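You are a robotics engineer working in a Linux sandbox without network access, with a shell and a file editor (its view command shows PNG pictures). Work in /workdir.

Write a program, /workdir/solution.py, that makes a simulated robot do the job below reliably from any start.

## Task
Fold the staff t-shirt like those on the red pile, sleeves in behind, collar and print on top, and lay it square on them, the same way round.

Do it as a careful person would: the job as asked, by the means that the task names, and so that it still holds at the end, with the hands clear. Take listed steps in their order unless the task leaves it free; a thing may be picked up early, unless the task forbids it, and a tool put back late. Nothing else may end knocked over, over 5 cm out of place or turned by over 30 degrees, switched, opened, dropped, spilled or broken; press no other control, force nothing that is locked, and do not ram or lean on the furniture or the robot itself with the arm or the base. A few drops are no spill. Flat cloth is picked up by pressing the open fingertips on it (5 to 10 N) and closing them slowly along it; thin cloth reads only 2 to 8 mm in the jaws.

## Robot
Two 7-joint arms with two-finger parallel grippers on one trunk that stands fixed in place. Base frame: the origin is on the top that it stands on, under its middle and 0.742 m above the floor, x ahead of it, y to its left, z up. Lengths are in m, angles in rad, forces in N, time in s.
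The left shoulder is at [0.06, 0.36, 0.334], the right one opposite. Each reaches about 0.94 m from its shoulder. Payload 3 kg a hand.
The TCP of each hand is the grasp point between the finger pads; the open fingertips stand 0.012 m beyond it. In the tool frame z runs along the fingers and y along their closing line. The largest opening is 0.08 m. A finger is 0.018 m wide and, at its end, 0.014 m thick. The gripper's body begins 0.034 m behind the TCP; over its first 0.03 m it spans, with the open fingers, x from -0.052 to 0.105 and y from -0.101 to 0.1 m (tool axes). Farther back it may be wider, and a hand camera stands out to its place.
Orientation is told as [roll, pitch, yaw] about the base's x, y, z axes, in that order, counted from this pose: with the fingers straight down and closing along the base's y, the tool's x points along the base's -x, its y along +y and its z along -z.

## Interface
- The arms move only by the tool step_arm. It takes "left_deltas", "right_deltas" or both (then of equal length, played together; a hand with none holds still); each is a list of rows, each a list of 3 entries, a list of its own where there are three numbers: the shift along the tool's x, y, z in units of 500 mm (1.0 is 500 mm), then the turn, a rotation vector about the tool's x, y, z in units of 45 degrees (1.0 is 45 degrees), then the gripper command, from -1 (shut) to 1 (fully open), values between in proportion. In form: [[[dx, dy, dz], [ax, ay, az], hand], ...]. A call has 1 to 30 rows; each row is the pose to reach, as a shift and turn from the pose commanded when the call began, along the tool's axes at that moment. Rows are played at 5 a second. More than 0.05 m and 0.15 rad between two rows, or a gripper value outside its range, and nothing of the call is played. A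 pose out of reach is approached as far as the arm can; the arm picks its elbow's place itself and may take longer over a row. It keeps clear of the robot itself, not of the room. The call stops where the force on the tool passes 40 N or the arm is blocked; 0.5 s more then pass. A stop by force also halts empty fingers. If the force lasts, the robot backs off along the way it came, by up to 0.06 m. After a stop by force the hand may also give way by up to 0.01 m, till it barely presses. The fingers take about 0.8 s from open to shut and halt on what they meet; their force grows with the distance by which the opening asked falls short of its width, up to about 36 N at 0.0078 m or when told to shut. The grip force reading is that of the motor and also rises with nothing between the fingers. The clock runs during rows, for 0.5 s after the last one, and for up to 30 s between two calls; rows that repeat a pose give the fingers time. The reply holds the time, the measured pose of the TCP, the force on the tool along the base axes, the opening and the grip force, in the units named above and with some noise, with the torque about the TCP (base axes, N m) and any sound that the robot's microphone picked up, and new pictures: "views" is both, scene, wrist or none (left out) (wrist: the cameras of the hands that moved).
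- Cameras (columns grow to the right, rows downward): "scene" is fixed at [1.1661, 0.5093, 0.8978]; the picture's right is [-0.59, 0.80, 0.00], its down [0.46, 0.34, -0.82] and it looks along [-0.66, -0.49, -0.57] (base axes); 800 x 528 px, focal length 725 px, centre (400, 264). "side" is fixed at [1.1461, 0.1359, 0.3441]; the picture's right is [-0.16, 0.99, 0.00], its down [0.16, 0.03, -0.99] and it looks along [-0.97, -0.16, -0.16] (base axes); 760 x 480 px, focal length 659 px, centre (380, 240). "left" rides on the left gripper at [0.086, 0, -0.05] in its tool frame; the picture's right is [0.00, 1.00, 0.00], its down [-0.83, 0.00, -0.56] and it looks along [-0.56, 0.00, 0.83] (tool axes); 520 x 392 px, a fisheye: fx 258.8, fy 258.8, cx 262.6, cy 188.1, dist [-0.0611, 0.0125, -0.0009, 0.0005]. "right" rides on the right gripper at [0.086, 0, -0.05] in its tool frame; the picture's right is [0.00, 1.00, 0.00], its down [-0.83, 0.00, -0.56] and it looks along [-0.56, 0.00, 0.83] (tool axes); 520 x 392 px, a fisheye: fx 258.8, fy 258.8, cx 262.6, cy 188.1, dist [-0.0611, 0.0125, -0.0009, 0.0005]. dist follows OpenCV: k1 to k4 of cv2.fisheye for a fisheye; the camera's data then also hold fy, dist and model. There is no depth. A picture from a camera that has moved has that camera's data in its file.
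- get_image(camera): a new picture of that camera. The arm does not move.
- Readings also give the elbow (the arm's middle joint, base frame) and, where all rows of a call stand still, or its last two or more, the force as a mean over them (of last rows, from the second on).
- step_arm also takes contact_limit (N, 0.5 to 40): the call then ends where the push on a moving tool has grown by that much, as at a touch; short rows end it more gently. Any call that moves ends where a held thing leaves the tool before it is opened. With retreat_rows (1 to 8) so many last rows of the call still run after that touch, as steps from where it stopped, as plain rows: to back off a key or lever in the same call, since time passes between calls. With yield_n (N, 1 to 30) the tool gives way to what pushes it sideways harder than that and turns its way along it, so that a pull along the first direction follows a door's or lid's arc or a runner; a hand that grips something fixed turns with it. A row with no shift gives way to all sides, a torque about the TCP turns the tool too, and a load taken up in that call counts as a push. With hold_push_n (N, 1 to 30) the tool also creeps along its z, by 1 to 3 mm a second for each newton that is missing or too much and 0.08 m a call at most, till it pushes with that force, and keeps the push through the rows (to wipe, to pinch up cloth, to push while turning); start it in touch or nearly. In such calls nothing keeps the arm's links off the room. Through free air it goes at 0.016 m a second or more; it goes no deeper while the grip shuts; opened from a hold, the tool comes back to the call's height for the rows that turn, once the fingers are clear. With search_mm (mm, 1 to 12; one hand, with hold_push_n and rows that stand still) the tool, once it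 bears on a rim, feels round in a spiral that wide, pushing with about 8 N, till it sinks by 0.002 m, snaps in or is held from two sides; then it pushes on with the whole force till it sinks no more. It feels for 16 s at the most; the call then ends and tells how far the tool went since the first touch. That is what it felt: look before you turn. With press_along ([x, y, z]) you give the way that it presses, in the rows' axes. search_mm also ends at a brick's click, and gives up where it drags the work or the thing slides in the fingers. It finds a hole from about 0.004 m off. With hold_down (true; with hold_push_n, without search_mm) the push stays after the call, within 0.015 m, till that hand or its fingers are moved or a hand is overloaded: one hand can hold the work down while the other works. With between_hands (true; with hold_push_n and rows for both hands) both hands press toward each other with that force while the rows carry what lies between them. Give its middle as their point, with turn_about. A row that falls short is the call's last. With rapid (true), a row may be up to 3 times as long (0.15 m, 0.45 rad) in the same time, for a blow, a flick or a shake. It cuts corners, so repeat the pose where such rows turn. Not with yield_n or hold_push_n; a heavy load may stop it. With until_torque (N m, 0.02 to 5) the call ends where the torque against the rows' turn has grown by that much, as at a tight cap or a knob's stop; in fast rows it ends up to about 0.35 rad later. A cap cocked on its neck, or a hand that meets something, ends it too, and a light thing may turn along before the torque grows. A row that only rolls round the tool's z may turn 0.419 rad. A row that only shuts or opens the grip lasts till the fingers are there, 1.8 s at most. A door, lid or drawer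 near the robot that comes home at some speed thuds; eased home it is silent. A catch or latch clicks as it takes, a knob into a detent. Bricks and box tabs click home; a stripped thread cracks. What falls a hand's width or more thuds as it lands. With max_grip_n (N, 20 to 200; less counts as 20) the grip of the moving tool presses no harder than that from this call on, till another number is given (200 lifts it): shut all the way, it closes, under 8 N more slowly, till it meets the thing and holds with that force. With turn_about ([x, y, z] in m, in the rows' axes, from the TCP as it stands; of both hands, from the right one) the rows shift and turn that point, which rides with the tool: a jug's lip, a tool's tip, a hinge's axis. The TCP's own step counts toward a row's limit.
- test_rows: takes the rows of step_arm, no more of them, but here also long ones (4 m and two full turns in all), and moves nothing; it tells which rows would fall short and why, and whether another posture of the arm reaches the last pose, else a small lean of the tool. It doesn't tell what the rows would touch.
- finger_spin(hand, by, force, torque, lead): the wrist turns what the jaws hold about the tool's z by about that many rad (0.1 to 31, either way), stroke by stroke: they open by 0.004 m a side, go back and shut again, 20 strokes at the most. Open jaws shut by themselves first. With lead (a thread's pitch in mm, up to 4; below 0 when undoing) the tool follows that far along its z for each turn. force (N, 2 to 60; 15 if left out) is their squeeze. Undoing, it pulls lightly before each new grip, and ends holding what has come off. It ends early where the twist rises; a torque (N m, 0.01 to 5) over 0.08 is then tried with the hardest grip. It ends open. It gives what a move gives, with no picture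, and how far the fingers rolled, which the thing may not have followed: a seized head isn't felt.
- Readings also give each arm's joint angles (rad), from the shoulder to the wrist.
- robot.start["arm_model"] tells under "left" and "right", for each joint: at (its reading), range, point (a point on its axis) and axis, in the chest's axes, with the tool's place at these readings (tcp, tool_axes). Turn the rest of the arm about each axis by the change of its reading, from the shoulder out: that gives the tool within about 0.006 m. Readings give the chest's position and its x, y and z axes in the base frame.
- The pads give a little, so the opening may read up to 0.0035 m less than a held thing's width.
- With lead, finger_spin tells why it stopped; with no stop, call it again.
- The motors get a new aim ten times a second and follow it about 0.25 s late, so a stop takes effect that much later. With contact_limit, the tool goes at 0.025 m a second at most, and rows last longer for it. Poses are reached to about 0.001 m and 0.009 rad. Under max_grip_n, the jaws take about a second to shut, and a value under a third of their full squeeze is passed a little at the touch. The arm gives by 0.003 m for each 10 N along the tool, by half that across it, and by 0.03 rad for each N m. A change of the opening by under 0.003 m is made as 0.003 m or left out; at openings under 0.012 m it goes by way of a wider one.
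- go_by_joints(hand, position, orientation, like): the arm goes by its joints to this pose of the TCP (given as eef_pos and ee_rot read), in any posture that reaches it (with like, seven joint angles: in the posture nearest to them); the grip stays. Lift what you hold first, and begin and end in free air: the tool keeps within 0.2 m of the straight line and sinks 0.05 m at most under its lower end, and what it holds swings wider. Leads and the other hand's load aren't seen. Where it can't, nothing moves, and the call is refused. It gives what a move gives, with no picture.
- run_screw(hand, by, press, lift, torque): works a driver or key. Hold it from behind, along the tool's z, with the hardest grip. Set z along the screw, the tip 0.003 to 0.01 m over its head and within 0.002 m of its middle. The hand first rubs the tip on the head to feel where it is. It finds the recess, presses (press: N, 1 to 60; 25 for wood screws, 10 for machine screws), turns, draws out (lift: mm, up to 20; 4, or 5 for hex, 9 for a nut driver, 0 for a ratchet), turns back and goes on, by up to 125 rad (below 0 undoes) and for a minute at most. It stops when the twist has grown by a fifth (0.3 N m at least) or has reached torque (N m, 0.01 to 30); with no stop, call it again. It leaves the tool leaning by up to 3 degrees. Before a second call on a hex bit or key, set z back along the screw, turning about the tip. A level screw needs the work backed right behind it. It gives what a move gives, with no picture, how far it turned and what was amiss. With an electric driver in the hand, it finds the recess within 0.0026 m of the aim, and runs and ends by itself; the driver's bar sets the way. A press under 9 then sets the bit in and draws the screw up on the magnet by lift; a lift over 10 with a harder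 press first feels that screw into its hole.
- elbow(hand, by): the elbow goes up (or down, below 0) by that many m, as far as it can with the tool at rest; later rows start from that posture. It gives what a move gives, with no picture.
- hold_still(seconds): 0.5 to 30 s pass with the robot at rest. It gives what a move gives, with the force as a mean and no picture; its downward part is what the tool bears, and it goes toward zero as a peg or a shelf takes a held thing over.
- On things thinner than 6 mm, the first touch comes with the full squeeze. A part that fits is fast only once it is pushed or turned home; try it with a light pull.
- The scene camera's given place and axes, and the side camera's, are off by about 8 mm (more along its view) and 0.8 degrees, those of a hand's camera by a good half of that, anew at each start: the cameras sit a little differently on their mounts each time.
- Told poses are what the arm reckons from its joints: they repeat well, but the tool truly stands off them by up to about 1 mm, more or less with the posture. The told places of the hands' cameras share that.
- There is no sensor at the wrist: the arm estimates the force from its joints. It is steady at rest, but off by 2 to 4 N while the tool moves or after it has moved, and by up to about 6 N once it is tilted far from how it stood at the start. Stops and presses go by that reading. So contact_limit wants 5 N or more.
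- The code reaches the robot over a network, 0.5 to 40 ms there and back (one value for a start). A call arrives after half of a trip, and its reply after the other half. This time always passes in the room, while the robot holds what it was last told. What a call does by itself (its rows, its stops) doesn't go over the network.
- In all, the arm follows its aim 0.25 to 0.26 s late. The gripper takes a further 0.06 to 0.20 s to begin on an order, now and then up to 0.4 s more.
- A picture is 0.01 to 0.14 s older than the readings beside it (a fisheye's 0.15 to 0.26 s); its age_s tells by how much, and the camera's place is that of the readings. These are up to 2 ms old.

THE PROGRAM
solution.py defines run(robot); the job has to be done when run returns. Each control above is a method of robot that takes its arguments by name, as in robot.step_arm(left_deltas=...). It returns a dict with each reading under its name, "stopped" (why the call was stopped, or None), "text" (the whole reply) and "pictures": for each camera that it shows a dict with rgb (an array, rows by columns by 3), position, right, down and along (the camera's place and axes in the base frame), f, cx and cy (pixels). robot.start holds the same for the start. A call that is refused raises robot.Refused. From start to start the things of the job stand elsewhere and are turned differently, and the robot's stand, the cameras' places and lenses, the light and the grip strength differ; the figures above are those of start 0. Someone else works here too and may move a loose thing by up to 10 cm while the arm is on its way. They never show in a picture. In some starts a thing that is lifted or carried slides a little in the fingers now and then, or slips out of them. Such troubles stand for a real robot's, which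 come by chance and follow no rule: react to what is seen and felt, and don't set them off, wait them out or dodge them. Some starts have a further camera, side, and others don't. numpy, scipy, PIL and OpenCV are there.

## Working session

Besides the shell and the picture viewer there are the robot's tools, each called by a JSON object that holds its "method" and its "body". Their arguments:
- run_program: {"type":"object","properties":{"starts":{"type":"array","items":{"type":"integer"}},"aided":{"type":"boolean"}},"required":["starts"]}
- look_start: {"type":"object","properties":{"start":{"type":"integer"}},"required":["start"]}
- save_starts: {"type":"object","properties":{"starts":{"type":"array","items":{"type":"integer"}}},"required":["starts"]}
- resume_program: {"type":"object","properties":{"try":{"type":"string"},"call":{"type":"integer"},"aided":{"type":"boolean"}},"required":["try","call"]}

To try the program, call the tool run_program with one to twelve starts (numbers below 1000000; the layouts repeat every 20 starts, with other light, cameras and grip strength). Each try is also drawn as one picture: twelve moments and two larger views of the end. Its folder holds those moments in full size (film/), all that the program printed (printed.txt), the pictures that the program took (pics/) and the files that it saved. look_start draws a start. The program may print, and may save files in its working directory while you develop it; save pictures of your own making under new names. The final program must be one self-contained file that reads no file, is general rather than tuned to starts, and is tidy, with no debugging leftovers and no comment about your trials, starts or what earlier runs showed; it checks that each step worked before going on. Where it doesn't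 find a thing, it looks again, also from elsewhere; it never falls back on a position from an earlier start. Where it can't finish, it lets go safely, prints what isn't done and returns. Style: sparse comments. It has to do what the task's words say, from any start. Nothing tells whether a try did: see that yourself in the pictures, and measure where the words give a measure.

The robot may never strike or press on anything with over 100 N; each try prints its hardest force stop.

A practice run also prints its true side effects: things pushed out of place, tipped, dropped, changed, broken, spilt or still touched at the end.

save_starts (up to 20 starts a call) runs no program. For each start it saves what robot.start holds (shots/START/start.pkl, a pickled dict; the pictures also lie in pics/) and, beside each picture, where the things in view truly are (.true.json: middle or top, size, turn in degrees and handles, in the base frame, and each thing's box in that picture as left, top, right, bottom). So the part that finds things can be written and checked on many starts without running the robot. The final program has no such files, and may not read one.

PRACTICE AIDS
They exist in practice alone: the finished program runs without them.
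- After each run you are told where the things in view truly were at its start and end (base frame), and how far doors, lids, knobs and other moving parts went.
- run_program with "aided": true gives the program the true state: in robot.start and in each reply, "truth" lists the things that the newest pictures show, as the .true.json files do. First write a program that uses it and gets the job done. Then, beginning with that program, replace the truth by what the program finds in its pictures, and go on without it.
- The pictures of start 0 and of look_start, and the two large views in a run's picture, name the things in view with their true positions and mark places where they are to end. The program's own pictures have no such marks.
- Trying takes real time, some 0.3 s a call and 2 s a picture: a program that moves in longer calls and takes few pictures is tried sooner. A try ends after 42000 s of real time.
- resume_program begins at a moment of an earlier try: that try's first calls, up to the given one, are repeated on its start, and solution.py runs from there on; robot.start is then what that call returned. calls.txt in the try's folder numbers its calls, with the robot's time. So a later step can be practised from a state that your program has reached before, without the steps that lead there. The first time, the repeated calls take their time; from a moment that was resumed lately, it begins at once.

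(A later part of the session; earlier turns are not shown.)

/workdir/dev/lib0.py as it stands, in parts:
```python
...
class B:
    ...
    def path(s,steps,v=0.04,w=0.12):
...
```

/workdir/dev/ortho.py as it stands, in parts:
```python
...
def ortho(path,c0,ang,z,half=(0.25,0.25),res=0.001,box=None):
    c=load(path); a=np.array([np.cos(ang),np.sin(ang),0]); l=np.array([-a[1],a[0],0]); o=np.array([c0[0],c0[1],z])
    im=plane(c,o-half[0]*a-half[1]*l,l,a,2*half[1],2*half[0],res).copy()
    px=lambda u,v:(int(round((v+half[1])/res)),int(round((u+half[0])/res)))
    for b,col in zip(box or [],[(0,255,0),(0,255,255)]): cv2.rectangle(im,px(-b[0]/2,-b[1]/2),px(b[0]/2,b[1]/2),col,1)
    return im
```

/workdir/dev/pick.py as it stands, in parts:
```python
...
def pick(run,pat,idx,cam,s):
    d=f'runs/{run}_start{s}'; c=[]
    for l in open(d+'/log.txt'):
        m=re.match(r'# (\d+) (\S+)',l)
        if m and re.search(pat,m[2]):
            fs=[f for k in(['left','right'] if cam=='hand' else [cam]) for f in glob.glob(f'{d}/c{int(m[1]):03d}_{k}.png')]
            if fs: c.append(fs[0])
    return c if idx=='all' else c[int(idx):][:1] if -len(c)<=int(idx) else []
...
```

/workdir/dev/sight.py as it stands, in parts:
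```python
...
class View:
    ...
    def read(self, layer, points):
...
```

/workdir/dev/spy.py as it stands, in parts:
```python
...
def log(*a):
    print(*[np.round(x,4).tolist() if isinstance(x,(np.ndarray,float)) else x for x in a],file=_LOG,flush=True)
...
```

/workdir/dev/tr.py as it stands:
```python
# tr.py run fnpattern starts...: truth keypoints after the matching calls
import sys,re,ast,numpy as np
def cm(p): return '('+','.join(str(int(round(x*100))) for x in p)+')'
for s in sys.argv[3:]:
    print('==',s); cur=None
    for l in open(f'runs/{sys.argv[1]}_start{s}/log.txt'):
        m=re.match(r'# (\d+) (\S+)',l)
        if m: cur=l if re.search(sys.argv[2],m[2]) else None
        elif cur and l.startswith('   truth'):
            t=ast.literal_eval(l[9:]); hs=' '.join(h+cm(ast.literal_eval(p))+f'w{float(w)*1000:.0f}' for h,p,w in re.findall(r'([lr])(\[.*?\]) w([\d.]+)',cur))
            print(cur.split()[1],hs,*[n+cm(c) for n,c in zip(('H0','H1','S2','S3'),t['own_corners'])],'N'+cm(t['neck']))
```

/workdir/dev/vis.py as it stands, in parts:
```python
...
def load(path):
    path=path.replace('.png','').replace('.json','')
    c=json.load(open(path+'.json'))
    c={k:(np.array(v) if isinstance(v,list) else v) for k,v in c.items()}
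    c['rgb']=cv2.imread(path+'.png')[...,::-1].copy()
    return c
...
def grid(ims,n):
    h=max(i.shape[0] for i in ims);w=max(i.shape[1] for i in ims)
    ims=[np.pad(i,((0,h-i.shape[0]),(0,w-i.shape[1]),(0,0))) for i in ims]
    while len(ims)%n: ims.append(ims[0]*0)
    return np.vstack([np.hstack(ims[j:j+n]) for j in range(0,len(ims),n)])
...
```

View /workdir/v/a.jpg

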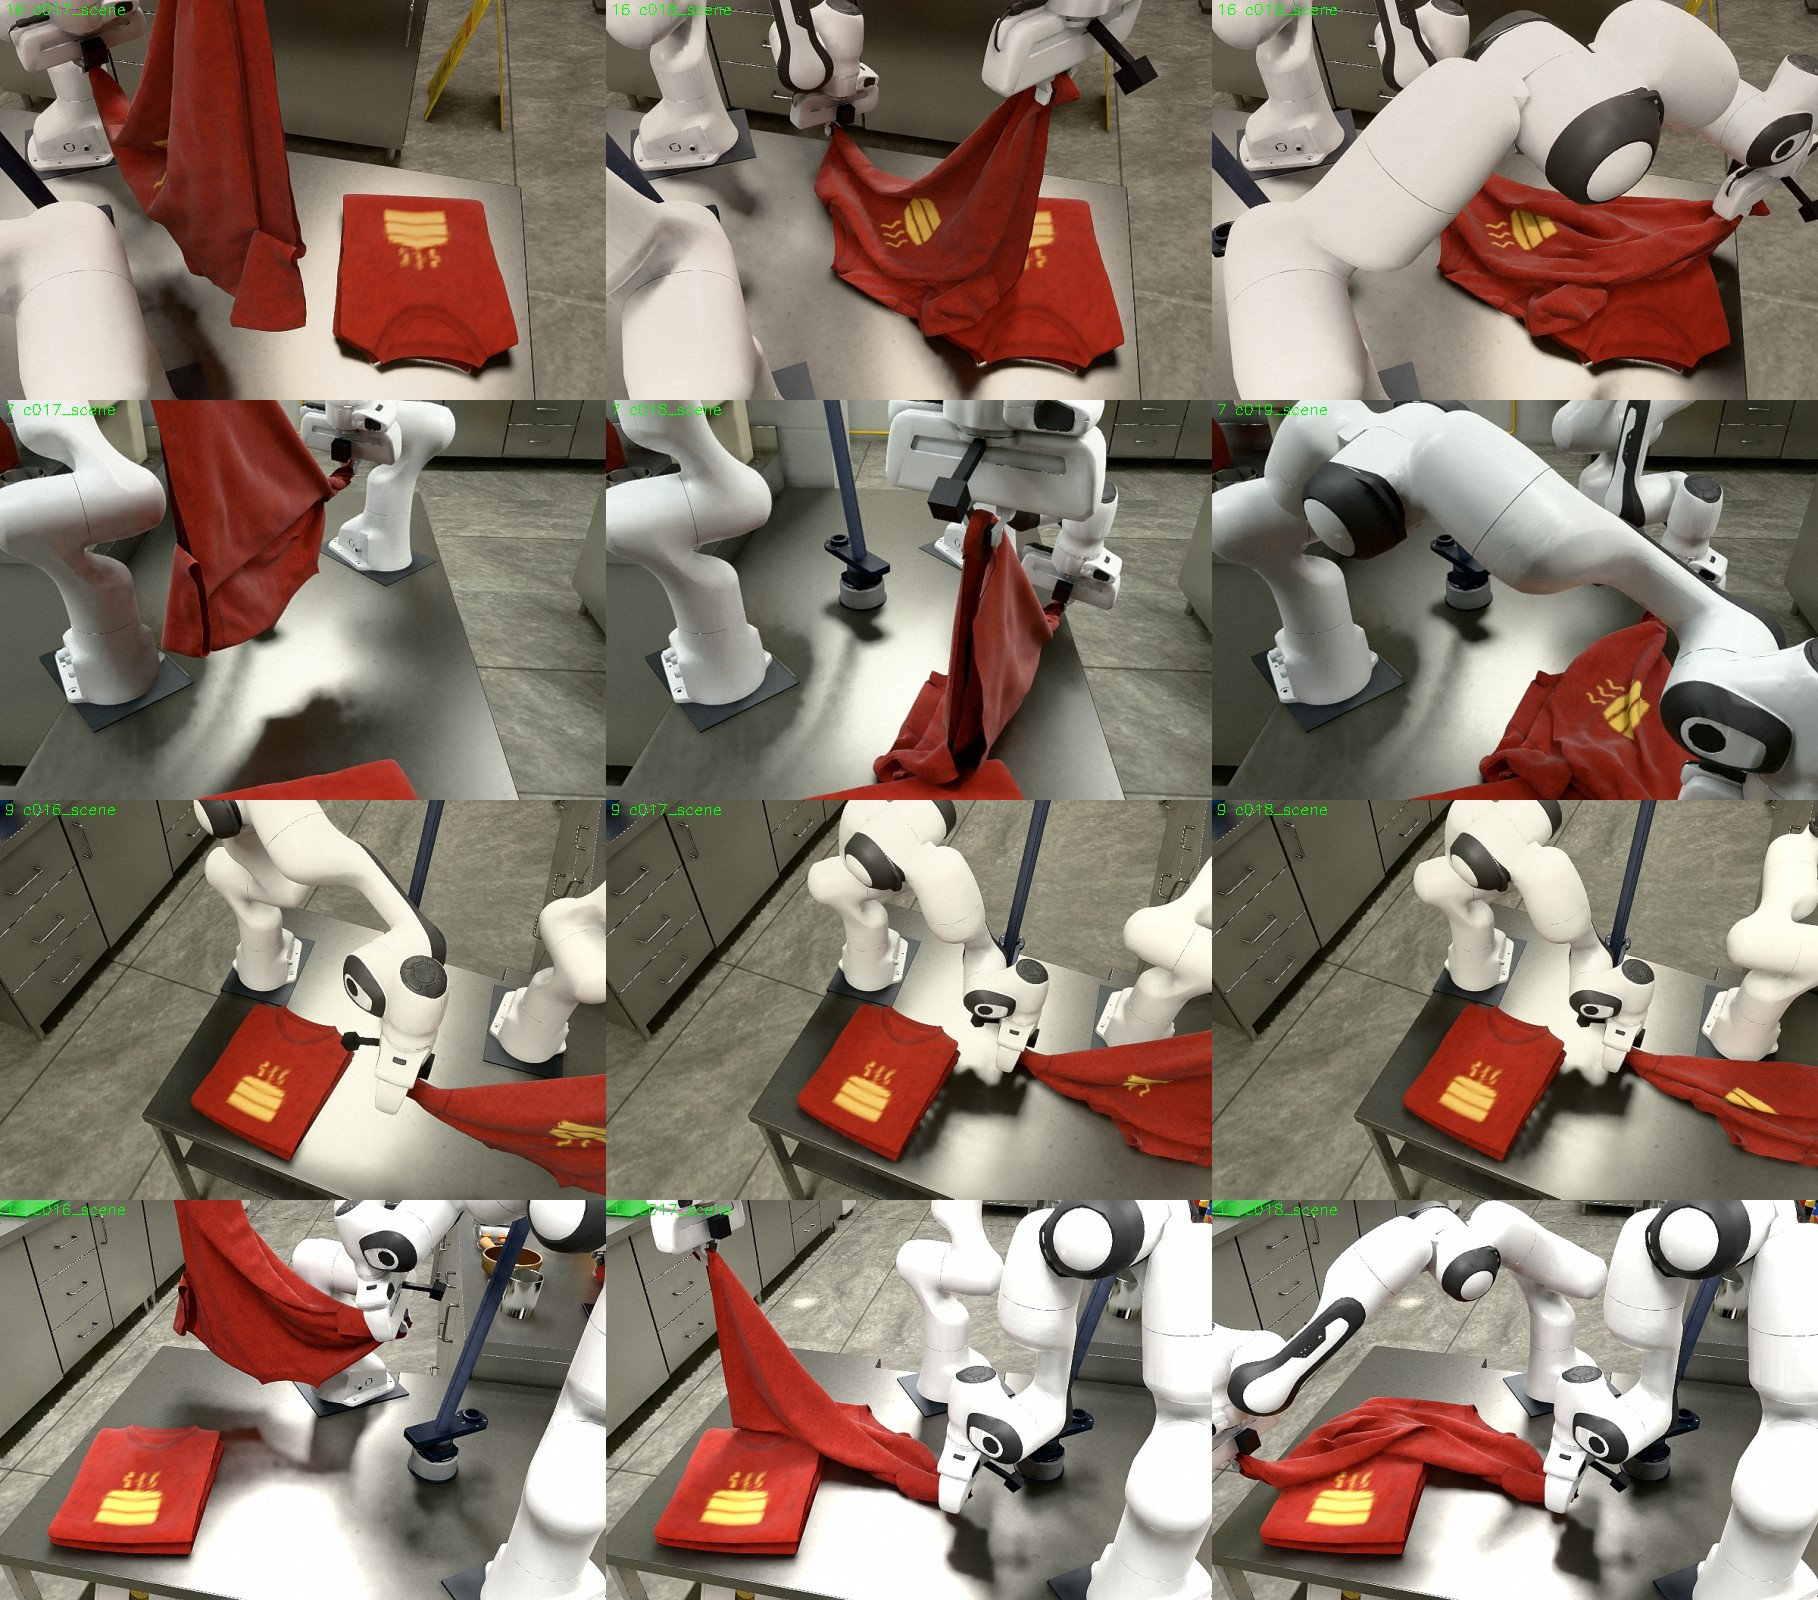

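```bash
cd /workdir && cat > dev/fin.py <<'E'
# fin.py run starts: half fold and final state, rectified, with the true pile box
import sys,re,ast; sys.path.insert(0,'dev')
from vis import *; from ortho import ortho; from pick import *
run=sys.argv[1]; ims=[]
for s in sys.argv[2:]:
    d=f'runs/{run}_start{s}'; L=open(d+'/log.txt').read()
    P=[t for t in json.load(open(f'shots/{int(s)%20}/pics/000_scene.true.json'))['things'] if t['name'].startswith('folded')][0]
    print(P); print(re.search('trim.*',L)[0][-130:])
    o,a=re.search(r'\nhalve (\[.*?\]) (\S+)',L).groups(); o=np.array(eval(o)); a=np.radians(float(a))
    f=pick(run,'look/photo',6,'right',s)[0]; print(at(f))
    ims.append(ortho(f,o+.165*np.array([np.cos(a),np.sin(a),0]),a,.01,(.25,.3),box=[(.372,.286)]))
    f=pick(run,'look/photo',-1,'right',s)[0]; print(at(f))
    for g,z in((pick(run,'look/photo',1,'right',s)[0],.035),(f,.045)): ims.append(ortho(g,P['centre'],np.radians(P['yaw']-90),z,box=[(.372,.286)]))
cv2.imwrite('v/a.jpg',grid(ims,3)[...,::-1],[1,92])
E
python3 dev/fin.py 012 12 17; python3 dev/tr.py 012 'lay_on' 12 17 8
```

```text
{'name': 'folded staff t-shirt', 'centre': [0.595, -0.189, 0.024], 'size': [0.286, 0.372, 0.02], 'yaw': 155.0, 'tilt': 0, 'foot_top_z': [0.014, 0.033], 'box': [63, 296, 290, 454]}
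at64(64.1), np.float64(0.9615384615384616)) (array([ 0.595 , -0.1828, -0.005 ]), np.float64(64.1), np.float64(0.9615384615384616))
{'name': 'staff t-shirt', 'centre': [0.396, -0.047, 0.018], 'corners': [[0.157, -0.133, -0.001], [0.508, -0.251, 0.044], [0.655, 0.004, 0.033], [0.231, 0.172, 0.001]], 'top_z': 0.069, 'own_corners': [[0.572, -0.21, 0.035], [0.218, -0.06, -0.004], [0.205, -0.007, 0.001], [0.565, -0.081, 0.041]], 'lies_open': 0.42, 'neck': [0.342, -0.209, -0.004]}
{'name': 'staff t-shirt', 'centre': [0.58, -0.169, 0.047], 'corners': [[0.396, -0.265, 0.041], [0.635, -0.392, 0.043], [0.767, -0.094, 0.047], [0.539, 0.027, 0.057]], 'top_z': 0.082, 'own_corners': [[0.536, -0.269, 0.035], [0.473, -0.211, 0.05], [0.491, -0.164, 0.043], [0.509, -0.192, 0.039]], 'lies_open': 0.29, 'neck': [0.517, -0.337, 0.035]}
{'name': 'folded staff t-shirt', 'centre': [0.515, -0.348, 0.021], 'size': [0.286, 0.372, 0.02], 'yaw': 131.0, 'tilt': 0, 'foot_top_z': [0.012, 0.031], 'box': [244, 475, 410, 528]}
at64(41.1), np.float64(0.9423076923076923)) (array([ 0.5188, -0.3416, -0.005 ]), np.float64(40.8), np.float64(0.9615384615384616))
{'name': 'staff t-shirt', 'centre': [0.416, -0.096, 0.014], 'corners': [[0.168, -0.087, -0.006], [0.512, -0.338, 0.039], [0.67, -0.13, 0.029], [0.35, 0.135, 0.019]], 'top_z': 0.078, 'own_corners': [[0.512, -0.338, 0.039], [0.195, -0.092, -0.006], [0.211, 0.016, -0.007], [0.583, -0.184, 0.037]], 'lies_open': 0.41, 'neck': [0.316, -0.212, -0.004]}
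{'name': 'staff t-shirt', 'centre': [0.525, -0.325, 0.046], 'corners': [[0.484, -0.527, 0.047], [0.72, -0.321, 0.067], [0.535, -0.147, 0.051], [0.301, -0.34, 0.05]], 'top_z': 0.089, 'own_corners': [[0.444, -0.351, 0.033], [0.393, -0.384, 0.033], [0.476, -0.399, 0.04], [0.487, -0.281, 0.04]], 'lies_open': 0.27, 'neck': [0.404, -0.445, 0.036]}
== 12
37 l(45,6,33)w6 r(35,-17,33)w6 H0(54,-20,4) H1(36,-13,29) S2(37,-8,28) S3(53,-7,4) N(35,-22,19)
38 l(55,-1,57)w6 r(44,-24,57)w6 H0(38,-19,19) H1(45,-20,53) S2(46,-15,52) S3(47,-17,8) N(43,-29,43)
39 r(44,-24,57)w6 H0(39,-19,19) H1(45,-20,53) S2(46,-15,52) S3(49,-18,8) N(42,-28,43)
40  H0(39,-19,19) H1(45,-20,53) S2(46,-15,52) S3(49,-18,8) N(42,-28,43)
41 l(79,-13,33)w6 r(68,-35,33)w6 H0(54,-27,6) H1(69,-32,28) S2(70,-27,28) S3(51,-19,4) N(68,-41,18)
42 l(53,0,6)w6 r(42,-23,6)w6 H0(54,-27,4) H1(47,-21,5) S2(49,-16,4) S3(51,-19,4) N(52,-34,4)
43 l(53,0,6)w36 r(42,-23,6)w35 H0(54,-27,4) H1(47,-21,5) S2(49,-16,4) S3(51,-19,4) N(52,-34,4)
44 l(50,1,12)w36 r(39,-22,12)w35 H0(54,-27,4) H1(47,-21,5) S2(49,-16,4) S3(51,-19,4) N(52,-34,4)
47  H0(54,-27,4) H1(47,-21,5) S2(49,-16,4) S3(51,-19,4) N(52,-34,4)
== 17
39 l(50,-2,33)w5 r(34,-18,33)w5 H0(50,-32,4) H1(32,-20,23) S2(36,-14,17) S3(56,-15,4) N(33,-24,18)
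40 l(53,-17,57)w5 r(36,-32,57)w5 H0(36,-26,16) H1(34,-33,47) S2(38,-27,41) S3(46,-25,9) N(32,-34,42)
41  H0(37,-27,16) H1(34,-33,47) S2(38,-27,41) S3(47,-26,9) N(33,-34,42)
42 l(67,-33,33)w5 r(54,-52,33)w5 H0(44,-35,3) H1(51,-52,23) S2(55,-47,16) S3(49,-28,4) N(51,-55,18)
43 l(52,-16,6)w5 r(35,-31,6)w5 H0(44,-35,3) H1(39,-38,3) S2(48,-40,4) S3(49,-28,4) N(40,-44,4)
44 l(52,-16,6)w35 r(35,-31,6)w35 H0(44,-35,3) H1(39,-38,3) S2(48,-40,4) S3(49,-28,4) N(40,-44,4)
45 l(50,-13,12)w35 r(35,-28,12)w35 H0(44,-35,3) H1(39,-38,3) S2(48,-40,4) S3(49,-28,4) N(40,-44,4)
47  H0(44,-35,3) H1(39,-38,3) S2(48,-40,4) S3(49,-28,4) N(40,-44,4)
== 8
38 l(45,9,33)w5 r(22,-2,33)w5 H0(32,-6,-1) H1(47,13,5) S2(28,-4,22) S3(42,-1,1) N(22,1,16)
39 l(55,-18,57)w5 r(29,-17,57)w5 H0(54,-15,10) H1(58,-14,30) S2(34,-21,46) S3(42,-16,6) N(32,-12,40)
40  H0(54,-16,10) H1(58,-14,30) S2(34,-21,46) S3(42,-17,6) N(32,-12,40)
41 l(54,-43,32)w4 r(28,-44,32)w5 H0(54,-21,3) H1(59,-36,7) S2(33,-47,21) S3(42,-18,4) N(28,-39,16)
42 l(54,-32,20)w4 r(28,-32,21)w5 H0(54,-21,3) H1(62,-36,4) S2(33,-38,10) S3(42,-18,4) N(29,-34,5)
```

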